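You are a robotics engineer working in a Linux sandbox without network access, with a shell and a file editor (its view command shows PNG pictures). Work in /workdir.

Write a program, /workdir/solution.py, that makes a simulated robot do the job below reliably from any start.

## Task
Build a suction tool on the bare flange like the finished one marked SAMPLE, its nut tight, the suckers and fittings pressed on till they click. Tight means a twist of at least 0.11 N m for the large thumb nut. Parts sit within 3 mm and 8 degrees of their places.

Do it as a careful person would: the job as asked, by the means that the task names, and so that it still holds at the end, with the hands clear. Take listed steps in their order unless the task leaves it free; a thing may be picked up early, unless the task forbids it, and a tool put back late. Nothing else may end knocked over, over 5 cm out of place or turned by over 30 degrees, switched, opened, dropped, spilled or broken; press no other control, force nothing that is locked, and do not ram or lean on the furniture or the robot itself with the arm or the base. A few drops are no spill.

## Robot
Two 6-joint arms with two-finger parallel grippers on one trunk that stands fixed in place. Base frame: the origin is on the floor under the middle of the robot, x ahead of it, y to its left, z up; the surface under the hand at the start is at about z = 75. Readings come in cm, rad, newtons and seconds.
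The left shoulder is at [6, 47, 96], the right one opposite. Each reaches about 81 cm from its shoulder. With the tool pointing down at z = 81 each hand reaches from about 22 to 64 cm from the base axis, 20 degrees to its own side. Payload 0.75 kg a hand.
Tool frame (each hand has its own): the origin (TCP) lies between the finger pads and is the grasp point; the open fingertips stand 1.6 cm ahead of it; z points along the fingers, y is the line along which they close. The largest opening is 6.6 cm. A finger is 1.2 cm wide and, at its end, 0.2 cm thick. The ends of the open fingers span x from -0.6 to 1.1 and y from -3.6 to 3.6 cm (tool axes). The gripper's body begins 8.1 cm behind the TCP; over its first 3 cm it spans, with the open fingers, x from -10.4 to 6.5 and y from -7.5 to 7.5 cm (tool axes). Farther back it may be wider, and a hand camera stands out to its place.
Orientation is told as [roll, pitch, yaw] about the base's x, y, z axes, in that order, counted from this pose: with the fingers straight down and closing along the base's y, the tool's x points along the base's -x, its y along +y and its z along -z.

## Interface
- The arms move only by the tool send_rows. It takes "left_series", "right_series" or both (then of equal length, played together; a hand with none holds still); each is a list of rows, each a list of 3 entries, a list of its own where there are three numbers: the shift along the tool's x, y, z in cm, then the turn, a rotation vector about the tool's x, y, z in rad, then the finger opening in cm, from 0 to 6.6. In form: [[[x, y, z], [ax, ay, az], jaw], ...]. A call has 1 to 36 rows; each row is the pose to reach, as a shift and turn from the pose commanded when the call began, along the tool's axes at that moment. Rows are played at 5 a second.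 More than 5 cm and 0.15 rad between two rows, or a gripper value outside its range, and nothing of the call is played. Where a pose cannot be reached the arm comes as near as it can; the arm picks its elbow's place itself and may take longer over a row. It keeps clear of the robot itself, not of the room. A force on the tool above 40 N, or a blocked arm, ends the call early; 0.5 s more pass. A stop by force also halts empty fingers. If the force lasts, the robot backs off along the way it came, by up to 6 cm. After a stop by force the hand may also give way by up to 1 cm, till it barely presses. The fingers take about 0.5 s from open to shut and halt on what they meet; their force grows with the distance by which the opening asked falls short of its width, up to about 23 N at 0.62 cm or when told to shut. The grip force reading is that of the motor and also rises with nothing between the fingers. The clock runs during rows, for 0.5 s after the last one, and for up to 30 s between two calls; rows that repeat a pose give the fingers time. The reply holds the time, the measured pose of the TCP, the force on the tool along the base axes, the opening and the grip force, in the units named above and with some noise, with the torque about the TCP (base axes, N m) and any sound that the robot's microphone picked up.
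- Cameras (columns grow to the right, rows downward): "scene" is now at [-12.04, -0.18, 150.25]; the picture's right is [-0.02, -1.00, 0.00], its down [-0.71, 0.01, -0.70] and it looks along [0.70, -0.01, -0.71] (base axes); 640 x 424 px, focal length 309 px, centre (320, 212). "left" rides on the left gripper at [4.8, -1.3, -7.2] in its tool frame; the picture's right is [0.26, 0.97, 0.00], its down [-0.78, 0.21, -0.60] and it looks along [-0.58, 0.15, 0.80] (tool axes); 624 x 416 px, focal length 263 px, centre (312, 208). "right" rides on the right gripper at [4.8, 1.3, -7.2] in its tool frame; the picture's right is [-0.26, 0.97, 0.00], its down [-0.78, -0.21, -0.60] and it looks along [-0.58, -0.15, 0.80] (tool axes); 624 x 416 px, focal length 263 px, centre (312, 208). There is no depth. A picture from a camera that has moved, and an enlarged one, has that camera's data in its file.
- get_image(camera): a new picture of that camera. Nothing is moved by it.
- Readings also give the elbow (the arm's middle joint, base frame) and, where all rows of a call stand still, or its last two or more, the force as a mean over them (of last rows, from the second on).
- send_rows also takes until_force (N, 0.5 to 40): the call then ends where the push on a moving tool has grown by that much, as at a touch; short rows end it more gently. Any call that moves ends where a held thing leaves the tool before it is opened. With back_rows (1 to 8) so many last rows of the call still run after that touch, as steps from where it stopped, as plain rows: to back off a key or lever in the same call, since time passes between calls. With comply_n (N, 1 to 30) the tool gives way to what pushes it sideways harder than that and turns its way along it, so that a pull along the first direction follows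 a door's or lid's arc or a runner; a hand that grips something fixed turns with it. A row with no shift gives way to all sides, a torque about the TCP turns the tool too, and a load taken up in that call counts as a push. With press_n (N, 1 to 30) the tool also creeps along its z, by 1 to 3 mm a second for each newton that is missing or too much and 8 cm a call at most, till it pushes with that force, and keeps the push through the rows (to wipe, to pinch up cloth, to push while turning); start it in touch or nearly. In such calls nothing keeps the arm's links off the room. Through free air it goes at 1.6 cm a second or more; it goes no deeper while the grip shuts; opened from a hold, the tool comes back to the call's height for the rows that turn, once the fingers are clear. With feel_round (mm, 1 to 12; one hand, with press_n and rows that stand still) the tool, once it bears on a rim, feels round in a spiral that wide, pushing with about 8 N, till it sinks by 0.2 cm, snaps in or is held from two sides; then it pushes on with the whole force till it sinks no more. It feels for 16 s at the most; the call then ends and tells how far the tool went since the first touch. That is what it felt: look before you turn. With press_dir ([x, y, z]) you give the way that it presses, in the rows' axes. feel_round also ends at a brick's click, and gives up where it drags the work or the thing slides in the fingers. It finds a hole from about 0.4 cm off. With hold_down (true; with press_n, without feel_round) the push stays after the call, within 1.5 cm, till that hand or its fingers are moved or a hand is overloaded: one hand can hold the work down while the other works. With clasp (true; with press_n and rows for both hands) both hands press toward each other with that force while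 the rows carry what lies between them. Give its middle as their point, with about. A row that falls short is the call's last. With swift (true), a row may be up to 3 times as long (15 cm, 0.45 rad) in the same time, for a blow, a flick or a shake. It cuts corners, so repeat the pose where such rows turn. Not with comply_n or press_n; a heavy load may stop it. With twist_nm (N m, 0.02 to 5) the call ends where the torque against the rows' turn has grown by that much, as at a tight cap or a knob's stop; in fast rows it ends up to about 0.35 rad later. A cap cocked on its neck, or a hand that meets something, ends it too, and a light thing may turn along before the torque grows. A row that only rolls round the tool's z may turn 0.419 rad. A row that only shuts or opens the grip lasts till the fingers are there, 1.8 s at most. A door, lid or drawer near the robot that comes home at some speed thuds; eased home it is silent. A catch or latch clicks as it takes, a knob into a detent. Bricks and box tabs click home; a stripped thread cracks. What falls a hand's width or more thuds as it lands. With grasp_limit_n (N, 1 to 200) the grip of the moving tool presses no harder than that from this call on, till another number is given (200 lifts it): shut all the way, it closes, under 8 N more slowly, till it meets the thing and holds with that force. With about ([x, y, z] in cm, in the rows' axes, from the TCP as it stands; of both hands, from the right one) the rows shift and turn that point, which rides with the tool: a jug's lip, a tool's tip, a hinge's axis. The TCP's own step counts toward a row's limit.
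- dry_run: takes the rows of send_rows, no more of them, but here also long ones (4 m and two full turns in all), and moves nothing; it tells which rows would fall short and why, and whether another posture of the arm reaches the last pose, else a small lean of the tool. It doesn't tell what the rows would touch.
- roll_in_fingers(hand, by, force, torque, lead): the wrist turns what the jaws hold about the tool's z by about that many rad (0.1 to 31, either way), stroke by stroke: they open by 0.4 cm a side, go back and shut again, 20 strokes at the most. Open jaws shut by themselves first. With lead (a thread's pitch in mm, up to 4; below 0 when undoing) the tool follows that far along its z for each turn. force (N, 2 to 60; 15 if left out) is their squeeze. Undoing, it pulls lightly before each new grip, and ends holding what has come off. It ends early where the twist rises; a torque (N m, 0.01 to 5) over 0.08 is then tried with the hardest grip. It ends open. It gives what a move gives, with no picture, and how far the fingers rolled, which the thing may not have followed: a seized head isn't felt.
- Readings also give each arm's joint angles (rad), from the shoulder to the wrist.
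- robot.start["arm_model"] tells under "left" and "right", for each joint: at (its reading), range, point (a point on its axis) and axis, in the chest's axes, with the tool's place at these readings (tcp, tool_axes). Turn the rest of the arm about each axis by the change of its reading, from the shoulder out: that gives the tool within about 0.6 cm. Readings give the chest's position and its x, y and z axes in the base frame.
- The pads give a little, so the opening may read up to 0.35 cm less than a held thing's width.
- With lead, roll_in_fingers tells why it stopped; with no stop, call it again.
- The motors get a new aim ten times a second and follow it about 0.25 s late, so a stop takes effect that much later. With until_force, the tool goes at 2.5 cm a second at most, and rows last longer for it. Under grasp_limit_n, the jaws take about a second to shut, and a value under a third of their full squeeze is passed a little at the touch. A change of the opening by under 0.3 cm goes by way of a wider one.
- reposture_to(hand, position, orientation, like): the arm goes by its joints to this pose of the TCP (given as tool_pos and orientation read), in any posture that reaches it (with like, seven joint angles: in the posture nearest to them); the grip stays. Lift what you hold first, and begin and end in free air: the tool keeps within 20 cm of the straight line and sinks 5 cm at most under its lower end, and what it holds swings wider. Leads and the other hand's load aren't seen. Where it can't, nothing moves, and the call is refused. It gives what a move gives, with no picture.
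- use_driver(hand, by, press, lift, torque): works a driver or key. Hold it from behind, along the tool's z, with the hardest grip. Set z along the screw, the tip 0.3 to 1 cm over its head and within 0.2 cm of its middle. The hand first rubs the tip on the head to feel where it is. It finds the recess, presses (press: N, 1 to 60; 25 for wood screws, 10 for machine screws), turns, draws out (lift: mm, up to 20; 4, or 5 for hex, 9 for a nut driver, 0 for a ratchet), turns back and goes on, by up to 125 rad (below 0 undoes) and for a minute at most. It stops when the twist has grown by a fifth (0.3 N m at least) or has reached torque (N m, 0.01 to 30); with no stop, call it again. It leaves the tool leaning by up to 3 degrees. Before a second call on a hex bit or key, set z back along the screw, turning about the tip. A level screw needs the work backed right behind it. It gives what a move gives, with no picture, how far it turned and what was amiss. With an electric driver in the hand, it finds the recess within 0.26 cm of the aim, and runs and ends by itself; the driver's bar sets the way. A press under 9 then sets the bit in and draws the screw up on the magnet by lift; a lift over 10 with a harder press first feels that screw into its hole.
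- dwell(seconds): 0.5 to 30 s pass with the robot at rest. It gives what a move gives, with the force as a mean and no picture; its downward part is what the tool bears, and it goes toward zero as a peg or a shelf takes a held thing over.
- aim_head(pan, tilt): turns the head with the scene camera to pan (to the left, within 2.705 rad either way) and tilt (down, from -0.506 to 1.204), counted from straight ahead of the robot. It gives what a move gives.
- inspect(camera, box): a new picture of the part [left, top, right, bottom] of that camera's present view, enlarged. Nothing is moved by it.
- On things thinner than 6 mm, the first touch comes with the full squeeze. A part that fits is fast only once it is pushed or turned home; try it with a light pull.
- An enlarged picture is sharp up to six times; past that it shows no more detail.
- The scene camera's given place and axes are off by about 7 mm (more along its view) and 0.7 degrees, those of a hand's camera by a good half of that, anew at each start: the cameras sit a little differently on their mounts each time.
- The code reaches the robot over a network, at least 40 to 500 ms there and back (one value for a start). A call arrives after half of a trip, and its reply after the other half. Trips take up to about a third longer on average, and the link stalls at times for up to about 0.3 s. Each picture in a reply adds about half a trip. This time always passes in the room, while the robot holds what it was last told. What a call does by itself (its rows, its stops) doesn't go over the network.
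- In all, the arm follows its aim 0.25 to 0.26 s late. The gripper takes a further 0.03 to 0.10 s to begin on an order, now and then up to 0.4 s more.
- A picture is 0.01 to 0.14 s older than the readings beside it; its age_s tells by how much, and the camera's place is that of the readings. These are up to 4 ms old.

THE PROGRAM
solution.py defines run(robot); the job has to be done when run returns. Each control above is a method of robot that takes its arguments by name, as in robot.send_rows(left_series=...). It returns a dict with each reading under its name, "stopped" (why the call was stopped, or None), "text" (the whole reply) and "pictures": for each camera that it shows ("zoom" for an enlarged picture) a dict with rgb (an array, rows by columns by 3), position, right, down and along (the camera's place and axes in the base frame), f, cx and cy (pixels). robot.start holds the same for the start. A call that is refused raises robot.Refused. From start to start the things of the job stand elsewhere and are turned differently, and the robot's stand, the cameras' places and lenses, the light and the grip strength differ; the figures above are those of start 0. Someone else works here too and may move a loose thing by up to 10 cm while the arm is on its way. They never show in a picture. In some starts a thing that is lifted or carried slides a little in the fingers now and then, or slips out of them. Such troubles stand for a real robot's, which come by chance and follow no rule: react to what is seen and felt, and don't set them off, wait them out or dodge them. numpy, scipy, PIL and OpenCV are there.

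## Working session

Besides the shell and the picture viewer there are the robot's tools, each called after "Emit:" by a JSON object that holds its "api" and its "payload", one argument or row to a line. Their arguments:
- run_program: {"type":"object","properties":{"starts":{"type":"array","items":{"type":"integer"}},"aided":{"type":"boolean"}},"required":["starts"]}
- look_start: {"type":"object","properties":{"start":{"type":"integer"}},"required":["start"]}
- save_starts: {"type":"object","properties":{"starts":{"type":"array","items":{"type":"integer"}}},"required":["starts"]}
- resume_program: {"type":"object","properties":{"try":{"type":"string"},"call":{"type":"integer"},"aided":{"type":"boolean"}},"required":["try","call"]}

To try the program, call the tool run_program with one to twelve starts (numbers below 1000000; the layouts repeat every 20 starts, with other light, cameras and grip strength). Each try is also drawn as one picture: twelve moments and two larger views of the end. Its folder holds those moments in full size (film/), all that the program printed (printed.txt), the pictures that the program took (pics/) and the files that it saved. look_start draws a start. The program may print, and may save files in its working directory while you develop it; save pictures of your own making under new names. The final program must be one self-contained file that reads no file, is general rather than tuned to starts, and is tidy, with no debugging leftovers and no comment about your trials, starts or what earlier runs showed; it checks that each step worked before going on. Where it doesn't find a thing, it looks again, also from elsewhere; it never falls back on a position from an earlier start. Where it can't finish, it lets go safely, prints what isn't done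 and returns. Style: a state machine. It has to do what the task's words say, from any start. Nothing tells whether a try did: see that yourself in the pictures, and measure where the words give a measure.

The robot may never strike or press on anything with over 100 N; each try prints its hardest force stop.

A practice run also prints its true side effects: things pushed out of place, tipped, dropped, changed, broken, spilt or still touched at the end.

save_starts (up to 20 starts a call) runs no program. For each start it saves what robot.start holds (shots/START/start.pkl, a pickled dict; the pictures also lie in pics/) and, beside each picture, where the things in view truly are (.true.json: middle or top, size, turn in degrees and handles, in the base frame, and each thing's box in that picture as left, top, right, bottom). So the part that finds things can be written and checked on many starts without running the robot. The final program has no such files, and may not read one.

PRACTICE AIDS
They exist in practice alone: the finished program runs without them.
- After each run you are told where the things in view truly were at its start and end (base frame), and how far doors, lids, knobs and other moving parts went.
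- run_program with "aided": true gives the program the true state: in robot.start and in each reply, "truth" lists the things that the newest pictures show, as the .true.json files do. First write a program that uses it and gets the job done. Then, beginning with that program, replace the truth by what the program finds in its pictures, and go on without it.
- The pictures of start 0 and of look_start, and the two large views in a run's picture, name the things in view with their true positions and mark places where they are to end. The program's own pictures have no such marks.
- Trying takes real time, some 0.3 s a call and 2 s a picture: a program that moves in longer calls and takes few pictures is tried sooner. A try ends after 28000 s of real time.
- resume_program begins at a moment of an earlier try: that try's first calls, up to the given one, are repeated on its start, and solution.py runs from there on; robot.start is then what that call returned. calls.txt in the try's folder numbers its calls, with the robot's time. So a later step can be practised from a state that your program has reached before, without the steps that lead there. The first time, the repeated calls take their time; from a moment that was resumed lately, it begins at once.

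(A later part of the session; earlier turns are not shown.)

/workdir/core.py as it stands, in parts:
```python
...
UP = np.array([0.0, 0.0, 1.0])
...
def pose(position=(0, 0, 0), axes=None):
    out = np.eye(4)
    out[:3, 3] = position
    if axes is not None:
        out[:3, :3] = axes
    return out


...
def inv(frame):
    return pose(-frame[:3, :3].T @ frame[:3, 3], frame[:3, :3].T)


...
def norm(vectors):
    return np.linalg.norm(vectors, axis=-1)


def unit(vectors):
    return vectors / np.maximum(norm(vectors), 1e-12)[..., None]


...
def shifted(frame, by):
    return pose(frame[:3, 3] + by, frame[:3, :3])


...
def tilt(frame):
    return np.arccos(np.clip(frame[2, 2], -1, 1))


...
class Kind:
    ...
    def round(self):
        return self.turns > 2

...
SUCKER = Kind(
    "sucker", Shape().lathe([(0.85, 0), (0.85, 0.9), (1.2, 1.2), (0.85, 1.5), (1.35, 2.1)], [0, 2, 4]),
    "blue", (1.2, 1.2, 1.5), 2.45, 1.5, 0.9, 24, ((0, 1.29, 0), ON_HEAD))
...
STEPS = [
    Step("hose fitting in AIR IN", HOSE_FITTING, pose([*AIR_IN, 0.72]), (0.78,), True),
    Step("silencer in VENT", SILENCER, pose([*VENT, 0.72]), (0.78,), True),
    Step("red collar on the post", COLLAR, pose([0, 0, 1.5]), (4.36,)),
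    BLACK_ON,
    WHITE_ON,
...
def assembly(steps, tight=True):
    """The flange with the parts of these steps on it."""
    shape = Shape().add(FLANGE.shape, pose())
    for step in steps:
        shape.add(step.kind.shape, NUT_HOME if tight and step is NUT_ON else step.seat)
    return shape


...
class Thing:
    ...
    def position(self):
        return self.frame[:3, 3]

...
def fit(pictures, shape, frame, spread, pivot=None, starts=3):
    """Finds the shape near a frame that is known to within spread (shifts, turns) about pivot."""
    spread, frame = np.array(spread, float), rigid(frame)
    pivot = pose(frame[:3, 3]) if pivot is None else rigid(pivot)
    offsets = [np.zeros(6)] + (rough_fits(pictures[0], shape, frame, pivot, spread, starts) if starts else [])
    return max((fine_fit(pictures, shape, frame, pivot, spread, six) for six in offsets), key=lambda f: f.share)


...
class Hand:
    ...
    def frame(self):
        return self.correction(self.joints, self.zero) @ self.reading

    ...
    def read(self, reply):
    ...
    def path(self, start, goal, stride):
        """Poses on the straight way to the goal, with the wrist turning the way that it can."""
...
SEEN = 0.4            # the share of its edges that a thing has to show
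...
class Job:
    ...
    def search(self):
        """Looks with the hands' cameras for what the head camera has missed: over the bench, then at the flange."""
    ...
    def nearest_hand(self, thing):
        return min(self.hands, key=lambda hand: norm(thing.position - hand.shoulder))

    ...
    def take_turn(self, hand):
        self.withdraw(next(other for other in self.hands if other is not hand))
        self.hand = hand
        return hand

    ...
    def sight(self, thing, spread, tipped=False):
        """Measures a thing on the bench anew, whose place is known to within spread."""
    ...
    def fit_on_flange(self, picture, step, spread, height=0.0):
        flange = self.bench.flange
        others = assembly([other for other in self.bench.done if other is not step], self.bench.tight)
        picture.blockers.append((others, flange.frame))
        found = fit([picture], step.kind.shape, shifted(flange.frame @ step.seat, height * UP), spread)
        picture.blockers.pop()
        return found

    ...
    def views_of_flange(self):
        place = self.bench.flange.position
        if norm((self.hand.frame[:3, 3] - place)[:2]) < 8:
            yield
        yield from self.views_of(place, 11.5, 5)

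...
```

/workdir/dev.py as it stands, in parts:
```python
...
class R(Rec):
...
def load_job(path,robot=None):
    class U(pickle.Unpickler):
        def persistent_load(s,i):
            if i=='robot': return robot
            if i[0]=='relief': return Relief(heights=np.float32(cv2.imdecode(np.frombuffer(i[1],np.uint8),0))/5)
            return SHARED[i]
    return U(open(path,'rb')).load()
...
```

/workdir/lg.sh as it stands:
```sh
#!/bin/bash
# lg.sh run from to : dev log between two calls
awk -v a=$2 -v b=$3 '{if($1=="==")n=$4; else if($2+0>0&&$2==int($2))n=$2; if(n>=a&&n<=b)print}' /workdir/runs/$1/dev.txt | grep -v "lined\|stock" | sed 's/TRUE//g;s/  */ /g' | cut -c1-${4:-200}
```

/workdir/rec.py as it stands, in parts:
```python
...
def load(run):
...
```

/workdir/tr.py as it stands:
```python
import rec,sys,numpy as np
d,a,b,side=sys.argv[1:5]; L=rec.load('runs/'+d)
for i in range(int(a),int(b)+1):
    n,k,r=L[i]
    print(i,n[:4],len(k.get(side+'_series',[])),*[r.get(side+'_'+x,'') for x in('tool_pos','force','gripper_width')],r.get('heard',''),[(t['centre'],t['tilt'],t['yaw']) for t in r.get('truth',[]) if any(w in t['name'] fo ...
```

```bash
cd /workdir && python3 tr.py 031_start56 538 590 left flange | grep -v insp | cut -c1-150 | head -40; ./lg.sh 031_start56 575 600 200; python3 - <<'E'
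import rec
L=rec.load('runs/031_start56')
for i in range(538,560):
    n,k,r=L[i]
    print(i,n[:4],[(t['centre'],t['tilt']) for t in r.get('truth',[]) if 'sucker' in t['name'] and t['centre'][1]>7 and t['centre'][2]>79 and t['centre'][0]<45], r.get('heard'))
E
```

```text
538 send 2 [38.7, 9.17, 85.32] [-2.9, 3.3, 1.4] 2.41  [([36.7, 3.6, 78.9], 0, 162.0)]
539 send 2 [38.85, 9.21, 85.31] [0.0, -0.6, 0.4] 2.41  [([36.7, 3.6, 78.9], 0, 162.0)]
540 send 2 [38.73, 9.33, 85.31] [-3.1, 3.5, 0.1] 2.41  [([36.7, 3.6, 78.9], 0, 162.0)]
541 send 6 [38.62, 9.55, 84.37] [-4.0, 3.9, 4.8] 2.41  [([36.7, 3.6, 78.9], 0, 162.0)]
544 send 2 [38.65, 9.57, 84.28] [-1.4, 2.3, 2.8] 2.27  [([36.7, 3.6, 78.9], 0, 162.0)]
545 send 2 [38.64, 9.58, 84.27] [-3.6, 4.6, 1.7] 2.27  [([36.7, 3.6, 78.9], 0, 162.0)]
546 send 2 [38.66, 9.58, 84.26] [0.1, -0.6, 3.2] 2.27  [([36.7, 3.6, 78.9], 0, 162.0)]
547 send 5 [38.68, 9.6, 84.08] [1.9, -3.6, 5.4] 2.27  [([36.7, 3.6, 78.9], 0, 162.0)]
550 send 2 [38.66, 9.63, 84.05] [1.5, -1.7, 5.4] 2.27  [([36.7, 3.6, 78.9], 0, 162.0)]
551 send 2 [38.66, 9.63, 84.04] [-0.7, 1.0, 5.3] 2.27  [([36.7, 3.6, 78.9], 0, 162.0)]
552 send 2 [38.66, 9.64, 84.03] [-3.1, 3.3, 5.6] 2.27  [([36.7, 3.6, 78.9], 0, 162.0)]
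553 send 5 [38.74, 9.87, 83.56] [-0.8, 1.4, 10.5] 2.21  [([36.7, 3.6, 78.9], 0, 162.0)]
556 send 6 [38.49, 10.08, 84.9] [2.2, -3.8, -9.0] 2.21  [([36.7, 4.3, 79.3], 5, 163.0)]
557 send 18 [35.05, 25.76, 83.23] [0.7, -0.9, 2.8] 2.21  [([37.1, 12.1, 78.9], 0, -173.0)]
558 aim_ 0 [35.04, 25.78, 83.2] [-0.3, -0.6, 2.9] 2.21  [([37.1, 12.1, 78.9], 0, -173.0)]
559 get_ 0     [([37.1, 12.1, 78.9], 0, -173.0)]
566 send 18 [36.49, 18.27, 87.07] [-5.8, 5.5, 0.9] 2.21  [([37.1, 12.1, 78.9], 0, -173.0)]
569 send 3 [36.67, 18.2, 85.41] [-4.8, 5.4, 0.5] 2.21  [([37.1, 12.1, 78.9], 0, -173.0)]
572 send 2 [36.89, 18.02, 85.33] [-4.0, 4.0, 1.3] 2.21  [([37.1, 12.1, 78.9], 0, -173.0)]
573 send 2 [36.97, 18.09, 85.34] [-3.6, 3.5, 0.6] 2.21  [([37.1, 12.1, 78.9], 0, -173.0)]
574 send 2 [36.98, 18.14, 85.36] [-3.2, 4.0, 1.6] 2.21  [([37.1, 12.1, 78.9], 0, -173.0)]
575 send 6 [36.95, 18.26, 84.48] [1.4, -2.0, 2.7] 2.21  [([37.1, 12.1, 78.9], 0, -173.0)]
578 send 2 [36.89, 18.32, 84.45] [0.4, 0.3, 2.1] 2.21  [([37.1, 12.1, 78.9], 0, -173.0)]
579 send 17 [36.88, 18.33, 84.33] [1.5, -1.6, 2.2] 2.21  [([37.1, 12.1, 78.9], 0, -173.0)]
582 send 2 [36.86, 18.36, 84.32] [-0.9, 2.1, 4.1] 2.21  [([37.1, 12.1, 78.9], 0, -173.0)]
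583 send 2 [36.84, 18.34, 84.3] [0.5, 1.6, 5.5] 2.21  [([37.1, 12.1, 78.9], 0, -173.0)]
584 send 2 [36.91, 18.32, 84.26] [0.5, 0.0, 6.7] 2.21  [([37.1, 12.1, 78.9], 0, -173.0)]
585 send 5 [36.91, 18.44, 84.13] [0.8, -0.1, 9.3] 2.18  [([37.1, 12.1, 78.9], 0, -173.0)]
588 send 2 [36.94, 18.46, 84.07] [0.6, -0.2, 8.5] 2.18  [([37.1, 12.1, 78.9], 0, -173.0)]
589 send 2 [36.83, 18.38, 83.8] [-2.6, 3.1, 5.3] 2.18  [([37.1, 12.1, 78.9], 0, -173.0)]
590 send 2 [36.82, 18.38, 83.75] [-4.5, 4.2, 6.1] 2.18  [([37.1, 12.1, 78.9], 0, -173.0)]
 seat 577 held 0.86/47 [0.07 0.02 0.57] [16.1 -1.8] w2.21 | fl 0.70/366 0.77/194 err [-0.25 0.02 0.71] [ 0.2 -1. -0.3] Fz 2.7 suc [36.6, 18.0] z82.0 tilt5 yaw-108.0 fla [37.1, 12.1] z75.0 tilt0 yaw-17
 wiggle 578 0.2 [-0.02 0.24 0.65] Fz 2.1
 seat 581 held 0.86/50 [0.04 0.06 0.63] [16.1 -1.6] w2.21 | fl 0.71/364 0.74/179 err [-0.29 0.06 0.56] [ 0.9 -0.8 -0.7] Fz 2.2 suc [36.5, 18.1] z82.0 tilt3 yaw-108.0 fla [37.1, 12.1] z75.0 tilt0 yaw-1
== PRESS call 581 t 842.0 real 1217 
 seat 587 held 0.92/48 [-0.08 0.11 0.71] [16.1 -1.7] w2.18 | fl 0.73/353 0.77/181 err [-0.28 0.12 0.28] [ 1.2 -1. 1. ] Fz 9.3 suc [36.6, 18.1] z81.8 tilt4 yaw-106.0 fla [37.1, 12.1] z75.0 tilt0 yaw-17
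 seat 593 held 0.76/39 [0.05 0.07 0.54] [20. -2.] w2.18 | fl 0.69/329 0.73/166 err [-0.26 0.09 -0. ] [-3. -0.1 -1.2] Fz 5.7 suc [36.4, 18.0] z81.2 tilt16 yaw-107.0 fla [37.1, 12.1] z75.0 tilt0 yaw-173
 seat 599 held 0.88/37 [0.08 0.08 0.36] [22.6 -1.8] w2.13 | fl 0.70/328 0.73/167 err [-0.01 0.09 0.01] [-6.8 0.2 0.9] Fz 6.9 suc [36.5, 17.9] z81.2 tilt12 yaw-105.0 fla [37.1, 12.1] z75.0 tilt0 yaw-17
538 send [([38.4, 8.8, 83.8], 0)] None
539 send [([38.6, 8.8, 83.8], 0)] None
540 send [([38.4, 9.0, 83.8], 0)] None
541 send [([38.3, 9.1, 82.9], 4)] None
542 insp [([38.3, 9.1, 82.9], 6)] None
543 insp [([38.3, 9.2, 82.9], 6)] None
544 send [([38.4, 9.1, 83.0], 4)] None
545 send [([38.3, 9.1, 83.0], 5)] None
546 send [([38.4, 9.1, 82.9], 5)] None
547 send [([38.4, 9.1, 82.8], 5)] None
548 insp [([38.4, 9.1, 82.8], 5)] None
549 insp [([38.4, 9.1, 82.8], 5)] None
550 send [([38.3, 9.1, 82.7], 6)] None
551 send [([38.3, 9.1, 82.7], 6)] None
552 send [([38.3, 9.1, 82.7], 6)] None
553 send [([38.4, 9.3, 82.5], 17)] None
554 insp [([38.4, 9.3, 82.5], 17)] None
555 insp [([38.4, 9.3, 82.5], 17)] None
556 send [([38.2, 9.6, 83.8], 13)] None
557 send [([42.7, 12.7, 82.5], 3), ([31.6, 11.5, 82.5], 1), ([34.8, 25.3, 82.2], 10)] None
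558 aim_ [([42.7, 12.7, 82.5], 3), ([31.6, 11.5, 82.5], 1), ([34.8, 25.4, 82.1], 10)] None
559 get_ [([42.7, 12.7, 82.5], 3), ([31.6, 11.5, 82.5], 1), ([34.8, 25.4, 82.1], 10)] None
```

```bash
cd /workdir && ./lg.sh 031_start56 599 625 200; cat > t38.py <<'E'
import glob,re,sys,collections
for kind in ('sucker','hose','silencer'):
  out=[]
  for d in sorted(sum((glob.glob(f'runs/{p}*') for p in sys.argv[1:]),[])):
    L=open(d+'/dev.txt').read().split('\n'); cur=None
    for i,l in enumerate(L):
        if l.startswith('== SEAT'): cur=l
        if l.startswith('== PRESS') and kind in cur.split('cost')[0]:
            j=i+1
            while j<len(L) and not L[j].startswith('=='): j+=1
            seg=L[i:j]
            n=sum(' seat ' in s for s in seg); tl=[int(re.search(r'tilt(\d+)',s).group(1)) for s in seg if ' seat ' in s and 'tilt' in s]
            out.append('%d%s%s%s'%(n,'' if any('snap' in s for s in seg) else 'U','/%d'%max(tl) if tl and max(tl)>5 else '','G' if any('anew' in s for s in seg) else ''))
  print(kind,len(out),' '.join(out))
E
python3 t38.py 029 031; grep -n "SUCKER\|Step(" src/b_shapes.py
```

```text
 seat 599 held 0.88/37 [0.08 0.08 0.36] [22.6 -1.8] w2.13 | fl 0.70/328 0.73/167 err [-0.01 0.09 0.01] [-6.8 0.2 0.9] Fz 6.9 suc [36.5, 17.9] z81.2 tilt12 yaw-105.0 fla [37.1, 12.1] z75.0 tilt0 yaw-17
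 !! 602 {'heard': 'snap'}
 seat 605 held 0.96/37 [0.04 0.11 0.47] [22.6 -1.8] w2.13 | fl 0.64/284 0.74/120 err [-0.05 0.12 -0.47] [ 0.3 -0.2 0.6] Fz 3.0 suc [36.5, 17.8] z81.1 tilt6 yaw-105.0 fla [37.1, 12.1] z75.0 tilt0 yaw-1
 release 605 [-0.05 0.12 -0.47] [ 0.3 -0.2 0.6] Fz 3.0
== PICK call 608 t 872.3 real 1327 right sucker cost 1.2 lean 23 head 5 [ 49.18 -14.95 75. ] -> [38.77 5.54 81.63] first sucker on the white arm
 sight 611 sucker 0.90/99 [ 49.39 -14.95 74.93] [-0.02 0.01 45. ] suc [48.1, -13.9] z75.0 tilt0 yaw-103.0
 sight 613 sucker 0.88/107 [ 49.42 -14.95 74.9 ] [-0.02 0.03 45. ] suc [48.1, -13.9] z75.0 tilt0 yaw-103.0
 held 0.52/98 0.76/98 [ 0.12 -0.08 0.36] [-22.6 10.6] w2.24 Fz -4.1
== SEAT call 619 t 891.9 real 1358 right sucker cost 14.1 lean 24 head -44 [ 49.51 -15.13 76.52] -> [38.77 5.54 81.63] first sucker on the white arm
 seat 622 held 0.95/98 [ 0.13 -0.08 0.35] [-22.4 11.5] w2.24 | fl 0.69/630 0.75/235 err [-0.08 0.26 3.81] [ 1. 3. -0.6] Fz 1.6 suc [37.5, 6.8] z85.1 tilt3 yaw-139.0 fla [37.1, 12.1] z75.0 tilt0 yaw-17
 seat 625 held 0.93/99 [ 0.14 -0.07 0.28] [-22.7 9.6] w2.21 | fl 0.66/582 0.75/164 err [-0.12 0.11 0.93] [ 0.7 -2.4 0.2] Fz -2.3 suc [37.6, 6.6] z82.3 tilt2 yaw-138.0 fla [37.1, 12.1] z75.0 tilt0 yaw-
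sucker 81 1 1 1 2 1 1 1 1 1 1 1 1 1 1 1 1 1 1 1 1 1 1 1 1 1 1 1 1 1 1 1 2/6 1/8 1 1 1 2 3 3 2 3 2 2 2 2 2 2 2 2 2 2 2 2 2 3 3 2 2 2 2 2 2 2 2 2 2 2U/17 4/16 3 3 2 3 3/6 2 2 2 3 3 2 2 2
hose 22 0 0 0 0 0 0 0 0 0 0 0 0 0 0 0 1G 0 0 7U 0 0 0
silencer 21 7U 7U 0 0 1 0 0 7UG 0 0 4G 0 0 0 0U 5G 1 0 0 7U 0
265:SUCKER = Kind(
287:BLACK_ON = Step("black cross arm on the post", BLACK_ARM, pose([0, 0, 3.9]), (3.76, 1.96))
288:WHITE_ON = Step("white cross arm on the post", WHITE_ARM, pose([0, 0, 4.9], rot(UP * np.pi / 2)), (2.76, 0.96))
289:NUT_ON = Step("thumb nut on the stud", NUT, pose([0, 0, 6.8]), (0.86,))
291:    Step("hose fitting in AIR IN", HOSE_FITTING, pose([*AIR_IN, 0.72]), (0.78,), True),
292:    Step("silencer in VENT", SILENCER, pose([*VENT, 0.72]), (0.78,), True),
293:    Step("red collar on the post", COLLAR, pose([0, 0, 1.5]), (4.36,)),
297:    Step("first sucker on the black arm", SUCKER, pose([PIN_SPAN, 0, 6.3]), (0.8,), True, BLACK_ON),
298:    Step("second sucker on the black arm", SUCKER, pose([-PIN_SPAN, 0, 6.3]), (0.8,), True, BLACK_ON),
299:    Step("first sucker on the white arm", SUCKER, pose([0, PIN_SPAN, 6.3]), (0.8,), True, WHITE_ON),
300:    Step("second sucker on the white arm", SUCKER, pose([0, -PIN_SPAN, 6.3]), (0.8,), True, WHITE_ON),
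```

```bash
cd /workdir && cat t37.py rec.py resume.py; cat src/c_vision.py | sed -n 1,196p; sed -n 225,341p src/b_shapes.py
```

```text
"""after the snap: measured/true tilts, and final ones"""
import re,glob,sys,rec,collections
H=collections.Counter()
for d in sorted(sum([glob.glob(f'/workdir/runs/{a}*') for a in sys.argv[1:]],[])):
    out=[]; on=False; suc=True
    for l in open(d+'/dev.txt'):
        if l.startswith('== SEAT'): suc='sucker' in l.split('cost')[0]
        if not suc: continue
        if 'snap' in l: on=True; out.append('|')
        if 'pop' in l: out.append('POP')
        m=re.search(r'(seat|release) (\d+) .*?(?:err )?\[([^\]]*)\] \[([^\]]*)\] Fz (\S+)(?: TRUE suc \[.*?\] z\S+ tilt(\d+))?',l)
        if m and on:
            a=list(map(float,m[4].split())); out.append('%s%.1f/%s'%('R' if m[1][0]=='r' else '',(a[0]**2+a[1]**2)**.5,m[6] or m[2]))
            if m[1][0]=='r': on=False
    T=[r['truth'] for n,k,r in rec.load(d)[-8:] if r.get('truth')]
    fin=max(([t['tilt'] for t in x if 'sucker' in t['name'] and t['centre'][2]>80] for x in T[::-1]),key=len,default=[]); H.update(fin)
    print(d.split('start')[-1],*out,'final',fin)
print(sorted(H.items()))
"""dev only: records every call of a try, for offline study"""
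import pickle,glob,os,time,numpy as np,cv2
class Rec:
    def __init__(s,robot):
        s._r=robot; s.start=robot.start; s.Refused=robot.Refused
        s.f=open('log.pkl','wb'); s._put('start',{},robot.start)
    def _put(s,name,kw,r):
        r=dict(r); r['pictures']={c:{k:v for k,v in p.items() if k!='rgb'} for c,p in r.get('pictures',{}).items()}
        pickle.dump((name,kw,r),s.f); s.f.flush()
    def note(s,**kw):
        pickle.dump(('note',kw,{'pictures':{}}),s.f); s.f.flush()
    def __getattr__(s,name):
        def f(**kw):
            try: r=getattr(s._r,name)(**kw)
            except s.Refused as e:
                s._put(name,kw,{'refused':str(e)}); raise
            s._put(name,kw,r); return r
        return f
class Pic(dict):
    def __missing__(s,k):
        if k=='rgb': return np.ascontiguousarray(cv2.imread(s['file'])[...,::-1])
        raise KeyError(k)
def folder(run):
    return glob.glob(f'/workdir/runs/{int(run):03d}_*')[0] if str(run).isdigit() else run
def load(run):
    d=folder(run); out=[]
    with open(d+'/log.pkl','rb') as f:
        while True:
            try: out.append(pickle.load(f))
            except EOFError: break
    files=sorted(glob.glob(d+'/pics/*.png'),key=lambda x:int(os.path.basename(x).split('_')[0]))
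    by={}
    for x in files: by.setdefault(os.path.basename(x)[:-4].split('_')[1],[]).append(x)
    for c in by:
        users=[r for n,kw,r in out if c in r['pictures']]
        fs=by[c][len(by[c])-len(users):]
        for r,x in zip(users,fs): r['pictures'][c]=Pic(r['pictures'][c],file=x)
    return out
from dev import *
import dev,glob
def go(robot,now):
    run,call=open('/workdir/resume.txt').read().split()[:2]
    ck=sorted(glob.glob(f'/workdir/runs/{run}/ck/{call}_*.pkl'),key=os.path.getmtime)[0]; ck=os.path.basename(ck)[:-4]
    j=resumed(robot,now,run,ck)
    if j.transfer and not hasattr(j.transfer,'width'):
        j.transfer.width=j.transfer.thing.kind.width
        for h in j.hands: h.width=j.transfer.width
    j.run(State[ck.split('_',1)[1].upper()])
# ---------------------------------------------------------------- measuring in pictures

class Picture:
    """A picture with its camera's pose, and the (shape, pose) pairs that block its view."""

    DIRECTIONS = 8

    def __init__(self, shot, frame=None, blockers=()):
        self.rgb = np.ascontiguousarray(shot["rgb"], np.uint8)
        self.size = np.array(self.rgb.shape[1::-1])
        self.focal = shot["f"]
        self.centre = np.array([shot["cx"], shot["cy"]]) - 0.5
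        self.frame = self.given_frame(shot) if frame is None else frame
        self.blockers = list(blockers)

    @staticmethod
    def given_frame(shot):
        return rigid(pose(shot["position"], np.array([shot["right"], shot["down"], shot["along"]]).T))

    @property
    def eye(self):
        return self.frame[:3, 3]

    @property
    def lens(self):
        return np.array([[self.focal, 0, self.centre[0]], [0, self.focal, self.centre[1]], [0, 0, 1]])

    def project(self, points):
        local = (np.asarray(points) - self.eye) @ self.frame[:3, :3]
        return self.centre + self.focal * local[..., :2] / np.maximum(local[..., 2:], 0.01)

    def at_height(self, pixels, z):
        """Where the rays through these pixels meet the level z."""
        flat = (np.asarray(pixels, float) - self.centre) / self.focal
        rays = np.concatenate([flat, np.ones_like(flat[..., :1])], -1) @ self.frame[:3, :3].T
        return self.eye + rays * (z - self.eye[2]) / np.minimum(rays[..., 2:], -1e-3)

    def shows(self, pixels, border=3):
        return ((pixels > border) & (pixels < self.size - 1 - border)).all(-1)

    def blocked(self, points):
        hidden = np.zeros(len(points), bool)
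        for shape, frame in self.blockers:
            back = inv(frame)
            hidden |= shape.hides(apply(back, self.eye), apply(back, points), 0.08)
        return hidden

    @cached_property
    def tones(self):
        """Brightness and two colour differences, on a scale that evens out the light."""
        root = np.sqrt(cv2.GaussianBlur(self.rgb.astype(np.float32), (0, 0), 0.9) + 8)
        return cv2.transform(root, np.float32([[0.4, 0.4, 0.4], [1, -1, 0], [0.5, 0.5, -1]]))

    @cached_property
    def gradient(self):
        """The direction and the strength of the change of colour at each pixel."""
        smooth = cv2.GaussianBlur(self.tones, (0, 0), 0.8)
        dx, dy = cv2.Sobel(smooth, -1, 1, 0) / 8, cv2.Sobel(smooth, -1, 0, 1) / 8
        xx, xy, yy = (np.einsum("ijk,ijk->ij", one, other) for one, other in ((dx, dx), (dx, dy), (dy, dy)))
        return 0.5 * np.arctan2(2 * xy, xx - yy), np.sqrt(xx + yy)

    @cached_property
    def edge_distances(self):
        """For each direction, every pixel's distance from the nearest edge that faces that way."""
        angle, strength = self.gradient
        strength = strength * (100 / max(0.045, 2.2 * np.median(strength)))
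        edges = cv2.Canny(np.int16(strength * np.cos(angle)), np.int16(strength * np.sin(angle)),
                          100, 200, L2gradient=True) > 0
        maps = np.full((self.DIRECTIONS, self.size[1] + 2, self.size[0] + 2), 999, np.float32)
        for index in range(self.DIRECTIONS):
            facing = np.cos(2 * (angle - index * np.pi / self.DIRECTIONS)) > 0.75
            maps[index, 1:-1, 1:-1] = cv2.distanceTransform(np.uint8(~(edges & facing)), cv2.DIST_L2, 3).clip(max=999)
        return maps

    def edge_distance(self, pixels, normals):
        direction = np.rint(np.arctan2(normals[..., 1], normals[..., 0]) * self.DIRECTIONS / np.pi)
        at = np.clip(np.rint(pixels) + 1, 0, self.size + 1).astype(int)
        return self.edge_distances[direction.astype(int) % self.DIRECTIONS, at[..., 1], at[..., 0]]

    def trace(self, points, tangents):
        """The pixels of edge points and the edges' normals there."""
        pixels = self.project(points)
        along = unit(self.project(points + 0.01 * tangents) - pixels)
        return pixels, along[..., ::-1] * [1, -1]

    def visible_edges(self, shape, frame):
        """The edge points and tangents in view, in the shape's own frame."""
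        eye = apply(inv(frame), self.eye)
        points, tangents = shape.edges(eye)
        placed = apply(frame, points)
        seen = self.shows(self.project(placed)) & ~shape.hides(eye, points) & ~self.blocked(placed)
        return points[seen], tangents[seen]

    def edge_offsets(self, pixels, normals, reach):
        """How far along each normal the likeliest edge lies, and how much it can be trusted."""
        offsets = np.arange(-reach - 1.5, reach + 1.6, 0.5)
        across = pixels[:, None] + offsets[:, None] * normals[:, None]
        along = (normals[:, ::-1] * [1, -1])[:, None]
        profile = sum(cv2.remap(self.tones, np.float32(across + side * along), None, cv2.INTER_LINEAR,
                                borderMode=cv2.BORDER_REPLICATE) for side in range(-2, 3)) / 5
        slope = norm(profile[:, 2:] - profile[:, :-2])
        before, here, after, offsets = slope[:, :-2], slope[:, 1:-1], slope[:, 2:], offsets[2:-2]
        trust = np.where((here >= before) & (here > after), np.clip((here - 0.06) / 0.25, 0, 1), 0)
        best = np.arange(len(pixels)), (trust * np.exp(-(offsets / reach) ** 2 * 1.4)).argmax(1)
        fine = (before - after)[best] / (4 * (before - 2 * here + after)[best] - 1e-9)
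        return offsets[best[1]] + fine.clip(-0.5, 0.5), trust[best]


@dataclass
class Fit:
    frame: np.ndarray
    matched: float  # how many of the shape's edge points lie on edges of the pictures
    seen: int       # how many are in view

    @property
    def share(self):
        return self.matched / max(self.seen, 30)


def moved(frame, pivot, six):
    return pivot @ motion(six) @ inv(pivot) @ frame


def rough_fits(picture, shape, frame, pivot, spread, count):
    """A few distinct offsets from the frame at which the shape's edges lie near the picture's."""
    points, tangents = picture.visible_edges(shape, frame)
    if len(points) < 12:
        return []
    chance = np.random.default_rng(0)
    chosen = chance.permutation(len(points))[:110]
    local = inv(pivot) @ frame
    points, tangents = apply(local, points[chosen]), tangents[chosen] @ local[:3, :3].T

    def traced(offsets):
        turns = (pivot[:3, :3] @ Rotation.from_rotvec(offsets[:, 3:]).as_matrix()).transpose(0, 2, 1)
        return picture.trace(points @ turns + apply(pivot, offsets[:, :3])[:, None], tangents @ turns)

    pixels = traced(np.vstack([np.zeros(6), np.diag(spread) * 0.01]))[0]
    rates = (pixels[1:] - pixels[0]).reshape(6, -1) / 0.01
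    metric = rates @ rates.T / len(points)
    blur = max(2.5, 0.3 * np.sqrt(np.linalg.eigvalsh(metric)[-1]))
    trials = np.vstack([np.zeros(6), chance.normal(size=(1200, 6)) * 1.2])
    while True:
        nearness = 1 / (1 + (picture.edge_distance(*traced(trials * spread)) / blur) ** 2)
        ranked = trials[np.argsort(0.003 * (trials ** 2).sum(1) - nearness.mean(1))]
        leaders = []
        while len(ranked) and len(leaders) < 10:
            leaders.append(ranked[0])
            apart = ranked - ranked[0]
            ranked = ranked[((apart @ metric) * apart).sum(1) > (1.2 * blur) ** 2]
        if blur <= 2.5:
            return [leader * spread for leader in leaders[:count]]
        scatter = np.linalg.cholesky(np.linalg.inv(metric / (0.7 * blur) ** 2 + 2 * np.eye(6)))
        parents = np.array(leaders)[(chance.random(500) ** 2 * len(leaders)).astype(int)]
        trials = np.vstack([leaders, parents + chance.normal(size=(500, 6)) @ scatter.T])
        blur *= 0.65


def fine_fit(pictures, shape, frame, pivot, spread, six):
    """Draws the shape onto the nearest edges, starting at the offset six."""
    for index, reach in enumerate((7, 5, 4, 3, 2, 2)):
        current = moved(frame, pivot, six)
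        if index % 3 == 0:
            samples = [(picture, *picture.visible_edges(shape, current)) for picture in pictures]
            samples = [sample for sample in samples if len(sample[1])]
            if not samples:
                return Fit(current, 0, 0)
        nudged = [moved(frame, pivot, six + 1e-4 * axis) for axis in np.eye(6)]
        rows = []
        for picture, points, tangents in samples:
            pixels, normals = picture.trace(apply(current, points), tangents @ current[:3, :3].T)
            rates = [((picture.project(apply(other, points)) - pixels) * normals).sum(1) / 1e-4 for other in nudged]
            rows.append(np.column_stack([*rates, *picture.edge_offsets(pixels, normals, reach)]))
        rows = np.vstack(rows)
        rates, offsets, trust = rows[:, :6], rows[:, 6], rows[:, 7]
        prior, change = 3 / np.square(spread), np.zeros(6)
        for width in reach * np.array([0.9, 0.7, 0.55, 0.45]):
            weighted = rates.T * (trust / (1 + ((offsets - rates @ change) / width) ** 2) ** 2)
            change = np.linalg.solve(weighted @ rates + np.diag(prior), weighted @ offsets - prior * six)
        six = six + change
    current = moved(frame, pivot, six)
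    near = np.concatenate([
        picture.edge_distance(*picture.trace(apply(current, points), tangents @ current[:3, :3].T)) < 2.5
        for picture, points, tangents in samples])
    matched = (near / (1 + ((offsets - rates @ change) / 1.5) ** 2)).sum()
    return Fit(current, matched - 0.3 * np.square(six / spread).sum(), len(near))


def fit(pictures, shape, frame, spread, pivot=None, starts=3):
    """Finds the shape near a frame that is known to within spread (shifts, turns) about pivot."""
    spread, frame = np.array(spread, float), rigid(frame)
    pivot = pose(frame[:3, 3]) if pivot is None else rigid(pivot)
    offsets = [np.zeros(6)] + (rough_fits(pictures[0], shape, frame, pivot, spread, starts) if starts else [])
    return max((fine_fit(pictures, shape, frame, pivot, spread, six) for six in offsets), key=lambda f: f.share)


        leans = np.pi / 24 * (np.arange(6) if self.turns == 1 else np.arange(-24, 24) if self.round else np.arange(-3, 5))
        alongs, grasps = (0, 2, -2, 4, -4) if self.turns == 2 else [0], []
        for lean in leans:
            height, depth = (self.grip, self.depth) if abs(lean) < 1.6 else (0.75 * self.grip, 0.35)
            pad = FINGERTIP - depth * np.array([0.08, 0, 1])
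            grasps += [tool_at(np.array([along, 0, height]), tool_axes(heading, lean), pad)
                       for heading in headings for along in alongs]
        return np.array(grasps)


ON_EDGE, ON_SIDE, ON_HEAD = (np.pi / 2, 0, 0), (0, np.pi / 2, 0), (0, np.pi, 0)
TIPPING = (0.85, 0, 0)  # a cross arm that is let go like this settles flat
ARM_THICKNESS = 1.0
EDGE_GRASPS = np.array([  # for a cross arm that has fallen over
    pose(axes=rot(ON_EDGE).T)
    @ tool_at([along, -ARM_THICKNESS / 2, 0.8], rot([-cant, 0, 0]) @ tool_axes(heading, lean), FINGERTIP - 0.4 * UP)
    for heading in (0, np.pi) for lean in np.pi / 18 * np.arange(-3, 4) for cant in (0, 0.35)
    for along in (1.6, -1.6, 3.4, -3.4)])
FLANGE = Kind("flange", flange_shape(), "grey", (5.2, 4.6, 1.5), 0.8, 6.85, 0.5, 1, weight=4.3)
HOSE_FITTING = Kind(
    "hose fitting",
    Shape().lathe([(0.485, 0), (0.485, 0.78), (0.9, 0.78), (0.9, 2.0), (0.716, 2.0), (0.716, 2.46)], [0, 2, 3, 5])
    .circle(0.378, 2.48), "orange black", (0.6, 0.6, 2.4), 1.8, 1.7, 0.38, 24, (ON_SIDE, ON_HEAD))
SILENCER = Kind(
    "silencer",
    Shape().lathe([(0.339, 0), (0.339, 0.77), (0.72, 0.77), (0.685, 1.2), (0.685, 2.39), (0.484, 2.6)], [0, 4, 5]),
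    "brass", (0.7, 0.7, 1.7), 1.4, 1.75, 0.4, 24, (ON_SIDE,))
COLLAR = Kind(
    "red collar", Shape().lathe([(1.5, 0.02), (1.5, 2.38)], [0, 1]).circle(1.088, 2.4).circle(1.088, 0),
    "red", (1.4, 1.4, 1.3), 3.0, 1.2, 0.4, 24, (ON_SIDE,))
BLACK_ARM = Kind(
    "black cross arm", cross_arm_shape((0.82, 0.57), 2.4),
    "black", (6.8, 1.3, 0.6), 2.6, 0.55, 0.3, 2, ((2.03, 0, 0), ON_EDGE))
WHITE_ARM = Kind(
    "white cross arm", cross_arm_shape((0.57, 0.82), 1.4),
    "grey", (6.8, 1.3, 0.9), 2.6, 0.55, 0.3, 2, ((2.31, 0, 0), ON_EDGE))
NUT = Kind(
    "thumb nut",
    Shape().lathe([(0.72, 0.01), (0.72, 0.4), (1.19, 0.4), (1.19, 1.38)], [0, 3]).circle(0.45, 1.4).circle(0.45, 0),
    "grey", (1.1, 1.1, 1.3), 2.45, 0.9, 0.55, 24, (ON_HEAD, ON_SIDE))
SUCKER = Kind(
    "sucker", Shape().lathe([(0.85, 0), (0.85, 0.9), (1.2, 1.2), (0.85, 1.5), (1.35, 2.1)], [0, 2, 4]),
    "blue", (1.2, 1.2, 1.5), 2.45, 1.5, 0.9, 24, ((0, 1.29, 0), ON_HEAD))
FLANGE_WITH_NUT = replace(FLANGE, width=NUT.width, weight=5.5)


@dataclass(eq=False)
class Step:
    name: str
    kind: Kind
    seat: np.ndarray        # in the flange's frame
    gates: tuple            # the heights over the seat at which the part has to find a hole or a pin
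    clicks: bool = False
    carrier: "Step" = None  # the part that bears the seat, where the flange itself doesn't

    def is_seated(self, frame):
        """Whether a part with this pose in the flange's frame sits at the seat."""
        miss = inv(self.seat) @ frame
        square = tilt(miss) < 0.1 and (self.kind.round or abs(np.sin(spin(miss))) < 0.1)
        return square and norm(miss[:2, 3]) < 0.4 and miss[2, 3] < 0.28


BLACK_ON = Step("black cross arm on the post", BLACK_ARM, pose([0, 0, 3.9]), (3.76, 1.96))
WHITE_ON = Step("white cross arm on the post", WHITE_ARM, pose([0, 0, 4.9], rot(UP * np.pi / 2)), (2.76, 0.96))
NUT_ON = Step("thumb nut on the stud", NUT, pose([0, 0, 6.8]), (0.86,))
STEPS = [
    Step("hose fitting in AIR IN", HOSE_FITTING, pose([*AIR_IN, 0.72]), (0.78,), True),
    Step("silencer in VENT", SILENCER, pose([*VENT, 0.72]), (0.78,), True),
    Step("red collar on the post", COLLAR, pose([0, 0, 1.5]), (4.36,)),
    BLACK_ON,
    WHITE_ON,
    NUT_ON,
    Step("first sucker on the black arm", SUCKER, pose([PIN_SPAN, 0, 6.3]), (0.8,), True, BLACK_ON),
    Step("second sucker on the black arm", SUCKER, pose([-PIN_SPAN, 0, 6.3]), (0.8,), True, BLACK_ON),
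    Step("first sucker on the white arm", SUCKER, pose([0, PIN_SPAN, 6.3]), (0.8,), True, WHITE_ON),
    Step("second sucker on the white arm", SUCKER, pose([0, -PIN_SPAN, 6.3]), (0.8,), True, WHITE_ON),
]
NUT_HOME = pose([0, 0, 5.95])
PITCH = 0.125


def assembly(steps, tight=True):
    """The flange with the parts of these steps on it."""
    shape = Shape().add(FLANGE.shape, pose())
    for step in steps:
        shape.add(step.kind.shape, NUT_HOME if tight and step is NUT_ON else step.seat)
    return shape


SAMPLE = Shape().prism(rectangle(6.6, 6.0), 0, 3.4).add(assembly(STEPS), pose(3.4 * UP))
SAMPLE_LABEL = np.array([0, -6.0, 1.7])


@dataclass(eq=False)
class Thing:
    kind: Kind
    shape: Shape
    frame: np.ndarray
    doubtful: bool = False  # whether it needs a closer look before it is picked

    @property
    def position(self):
        return self.frame[:3, 3]

    @property
    def middle(self):
        return apply(self.frame, self.kind.middle)

    @property
    def corners(self):
        return apply(self.frame, self.shape.corners)

    @property
    def upright(self):
        return tilt(self.frame) < 0.5
```

```bash
cd /workdir && cat > t39.py <<'E'
"""lean of seated suckers as measured in the final inspection, against the truth"""
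import os,sys,glob; os.chdir('/tmp'); sys.path.insert(0,'/workdir')
from dev import *
import dev,rec
class Fake:
    Refused=RuntimeError
    def __init__(s,L,i): s.L=L; s.i=i; s.start=L[0][2]
    def __getattr__(s,n):
        def f(**k):
            s.i+=1; assert s.L[s.i][0]==n; s.last=s.L[s.i][2]; return s.last
        return f
E=[]
for d in sorted(sum([glob.glob(f'/workdir/runs/{a}*') for a in sys.argv[1:]],[])):
    c=glob.glob(d+'/ck/*_inspect.pkl')
    if not c: continue
    L=rec.load(d); n=int(os.path.basename(c[0]).split('_')[0]); R=Fake(L,n)
    try: j=load_job(c[0],R)
    except Exception as e: continue
    print(d.split('/')[-1],end=' ')
    try:
        j.take_turn(j.nearest_hand(j.bench.flange))
        for _ in j.views_of_flange():
            fl=j.bench.flange
            p=j.sight(fl,0.4); print('|',end=' ')
            T=[t for t in R.last['truth'] if 'sucker' in t['name']]; F=[t for t in R.last['truth'] if 'flange' in t['name']][0]
            for step in STEPS[6:]:
                car=j.fit_on_flange(p,step.carrier,[0.04,0.04,0.04,0.01,0.01,0.03])
                seat=(car.frame@inv(step.carrier.seat) if car.share>SEEN else fl.frame)@step.seat
                p.blockers.append((assembly([o for o in j.bench.done if o is not step]),fl.frame))
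                f=fit([p],SUCKER.shape,seat,[0.05,0.05,0.08,0.12,0.12,1e-4],shifted(seat,0.5*UP)); p.blockers.pop()
                m=inv(seat)@f.frame
                want=seat[:2,3]-fl.position[:2]+F['centre'][:2]
                t=min(T,key=lambda t:norm(t['centre'][:2]-want)); tt=t['tilt'] if norm(t['centre'][:2]-want)<2 else -1
                print('%.0f/%d(%.1f,%d)'%(np.degrees(tilt(m)),tt,f.share,f.seen),end=' ')
                if f.share>SEEN and tt>=0: E.append((np.degrees(tilt(m)),tt))
    except (AssertionError,IndexError): pass
    print()
E=np.array(E); print(len(E),(E[:,0]-E[:,1]).mean(),(E[:,0]-E[:,1]).std())
E
python3 t39.py 029 031 2>&1 | cut -c1-230
```

```text
029_start40 | 0/1(0.8,69) 4/0(0.8,125) 3/1(0.8,124) 0/0(0.8,90) 
029_start41 | 3/2(0.7,35) 0/1(0.0,0) 0/1(0.8,135) 3/1(0.7,88) | 4/2(0.8,82) 4/1(0.8,44) 2/1(0.8,124) 0/1(0.9,68) 
029_start43 | 1/1(0.9,62) 4/1(0.9,56) 6/2(0.8,86) 3/1(0.7,128) 
029_start44 | 4/1(0.2,8) 0/2(0.0,0) 2/2(0.8,86) 0/0(0.8,135) | 4/1(0.7,134) 5/2(0.8,68) 1/2(0.8,71) 3/0(0.8,117) | 3/1(0.7,81) 2/2(0.8,118) 2/2(0.8,81) 1/0(0.9,124) 
029_start45 | 1/3(0.8,124) 1/4(0.8,71) 3/3(0.7,27) 2/1(0.8,74) 
029_start46 | 2/3(0.7,127) 4/3(0.7,89) 0/1(0.0,0) 0/2(0.0,0) | 2/3(0.7,125) 3/3(0.7,70) 2/1(0.8,65) 5/2(0.7,36) 
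029_start47 | 4/3(0.8,121) 2/2(0.8,35) 2/2(0.8,85) 3/3(0.8,124) 
029_start48 | 3/6(0.8,84) 3/1(0.8,138) 0/4(0.0,0) 0/1(0.0,0) | 6/6(0.8,72) 2/1(0.8,125) 3/4(0.8,86) 2/1(0.8,120) 
029_start49 | 1/0(0.8,89) 0/0(0.9,136) 0/2(0.0,0) 3/4(0.4,11) | 1/0(0.8,79) 0/0(0.9,124) 3/2(0.8,29) 3/4(0.8,108) 
031_start42 | 5/0(0.7,28) 0/1(0.8,86) 4/0(0.7,127) 2/2(0.7,68) 
031_start50 | 1/0(0.7,92) 3/2(0.7,138) 0/1(0.0,0) 0/1(0.0,0) | 1/0(0.6,73) 0/2(0.7,124) 1/1(0.7,87) 1/1(0.8,123) 
031_start51 | 3/1(0.7,88) 7/3(0.7,135) 3/1(0.8,32) 1/1(0.7,92) 
031_start52 | 1/1(0.8,125) 5/1(0.8,84) 2/3(0.8,119) 1/1(0.5,19) 
031_start53 | 0/0(0.0,0) 2/6(0.9,68) 2/2(0.8,109) 4/2(0.8,95) | 1/0(0.8,66) 6/6(0.7,124) 2/2(0.8,86) 4/2(0.8,70) 
031_start54 | 2/1(0.7,26) 2/3(0.9,102) 0/0(0.9,125) 1/2(0.8,76) 
031_start55 | 0/2(0.0,0) 0/1(0.0,0) 3/1(0.7,86) 4/1(0.8,136) | 3/2(0.8,122) 1/1(0.7,84) 1/1(0.7,76) 2/1(0.8,124) 
031_start56 | 1/1(0.8,72) 2/2(0.8,127) 3/1(0.9,41) 2/2(0.9,74) 
031_start57 | 1/1(0.8,96) 0/1(0.6,19) 0/0(0.8,89) 2/1(0.9,71) | 2/1(0.7,127) 3/1(0.9,69) 2/0(0.8,75) 4/1(0.8,71) 
031_start58 | 0/1(0.0,0) 0/2(0.0,0) 3/0(0.7,84) 1/0(0.8,134) | 3/1(0.7,124) 2/2(0.7,88) 2/0(0.7,77) 1/0(0.8,123) 
031_start59 | 2/2(0.8,32) 2/1(0.8,79) 4/1(0.7,127) 4/2(0.8,81) 
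108 0.7983819953217192 1.543713869118679
```

```bash
cd /workdir && cat > t40.py <<'E'
import os,sys,glob; os.chdir('/tmp'); sys.path.insert(0,'/workdir')
from dev import *
import dev,rec,collections
exec(open('/workdir/t39.py').read().split('E=[]')[0].split('import dev,rec')[1])
E=collections.defaultdict(list)
for d in sorted(sum([glob.glob(f'/workdir/runs/{a}*') for a in sys.argv[1:]],[])):
    c=glob.glob(d+'/ck/*_inspect.pkl')
    if not c: continue
    L=rec.load(d); n=int(os.path.basename(c[0]).split('_')[0]); R=Fake(L,n)
    try: j=load_job(c[0],R)
    except Exception as e: continue
    P=[];TT={}
    try:
        j.take_turn(j.nearest_hand(j.bench.flange))
        for _ in j.views_of_flange():
            fl=j.bench.flange
            p=j.sight(fl,0.4)
            T=[t for t in R.last['truth'] if 'sucker' in t['name']]; F=[t for t in R.last['truth'] if 'flange' in t['name']][0]
            for step in STEPS[6:]:
                want=(fl.frame@step.seat)[:2,3]-fl.position[:2]+F['centre'][:2]
                t=min(T,key=lambda t:norm(t['centre'][:2]-want))
                if norm(t['centre'][:2]-want)<2: TT[step]=t['tilt']
            b=inv(fl.frame); p.frame=b@p.frame; p.blockers=[(s,b@f) for s,f in p.blockers]; P.append(p)
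    except (AssertionError,IndexError,AttributeError,KeyError): pass
    for step in TT:
        for p in P: p.blockers.append((assembly([o for o in j.bench.done if o is not step]),pose()))
        for nm,sp,pv in (('free',[.15,.15,.15,.12,.12,1e-4],1),('tight',[.05,.05,.05,.12,.12,1e-4],.3)):
            for PP in [[p] for p in P]+[P]*(len(P)>1):
                f=fit(PP,SUCKER.shape,step.seat,sp,shifted(step.seat,pv*UP)); m=inv(step.seat)@f.frame
                if f.share>SEEN and f.seen>50:
                    v=unit((step.seat[:3,3]-PP[0].eye)*[1,1,0])
                    E[nm,len(PP)>1].append((np.degrees(tilt(m)),TT[step],np.degrees(m[:3,2]@v),np.degrees(np.cross(m[:3,2],v)[2]),m[:3,3]@v,m[2,3]))
        for p in P: p.blockers.pop()
for k,e in E.items():
    e=np.array(e); d=e[:,0]-e[:,1]; print(k,len(e),'%.2f %.2f %.1f %.1f'%(d.mean(),d.std(),d.min(),d.max()),e[:,2:].mean(0),e[:,2:].std(0),[(round(a,1),int(b)) for a,b in e[e[:,1]>4,:2].tolist()])
E
python3 t40.py 02 031 2>&1 | cut -c1-330
```

```text
('free', False) 199 0.55 1.54 -4.9 6.7 [ 0.62  0.42  0.03 -0.03] [2.15 1.81 0.07 0.07] [(4.4, 5), (4.6, 5), (5.6, 6), (4.9, 6), (5.1, 5), (7.9, 6), (5.3, 6), (4.5, 8), (7.6, 6), (1.8, 6), (1.1, 6), (3.0, 6), (5.3, 6)]
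('free', True) 88 0.23 1.32 -3.4 6.1 [0.5  0.28 0.01 0.  ] [1.88 1.69 0.06 0.05] [(4.4, 5), (4.9, 6), (4.8, 5), (5.1, 6), (4.6, 8), (2.7, 6), (4.5, 6)]
('tight', False) 199 0.31 1.37 -5.0 4.5 [0.81 0.31 0.   0.  ] [1.82 1.64 0.02 0.02] [(4.5, 5), (4.3, 5), (4.5, 6), (3.9, 6), (4.1, 5), (5.4, 6), (4.7, 6), (4.7, 8), (5.9, 6), (1.0, 6), (5.6, 6), (2.0, 6), (5.8, 6)]
('tight', True) 88 -0.03 1.02 -3.3 2.0 [0.52 0.21 0.   0.01] [1.63 1.46 0.03 0.02] [(4.4, 5), (4.5, 6), (4.1, 5), (3.3, 6), (4.7, 8), (4.1, 6), (4.3, 6)]
```

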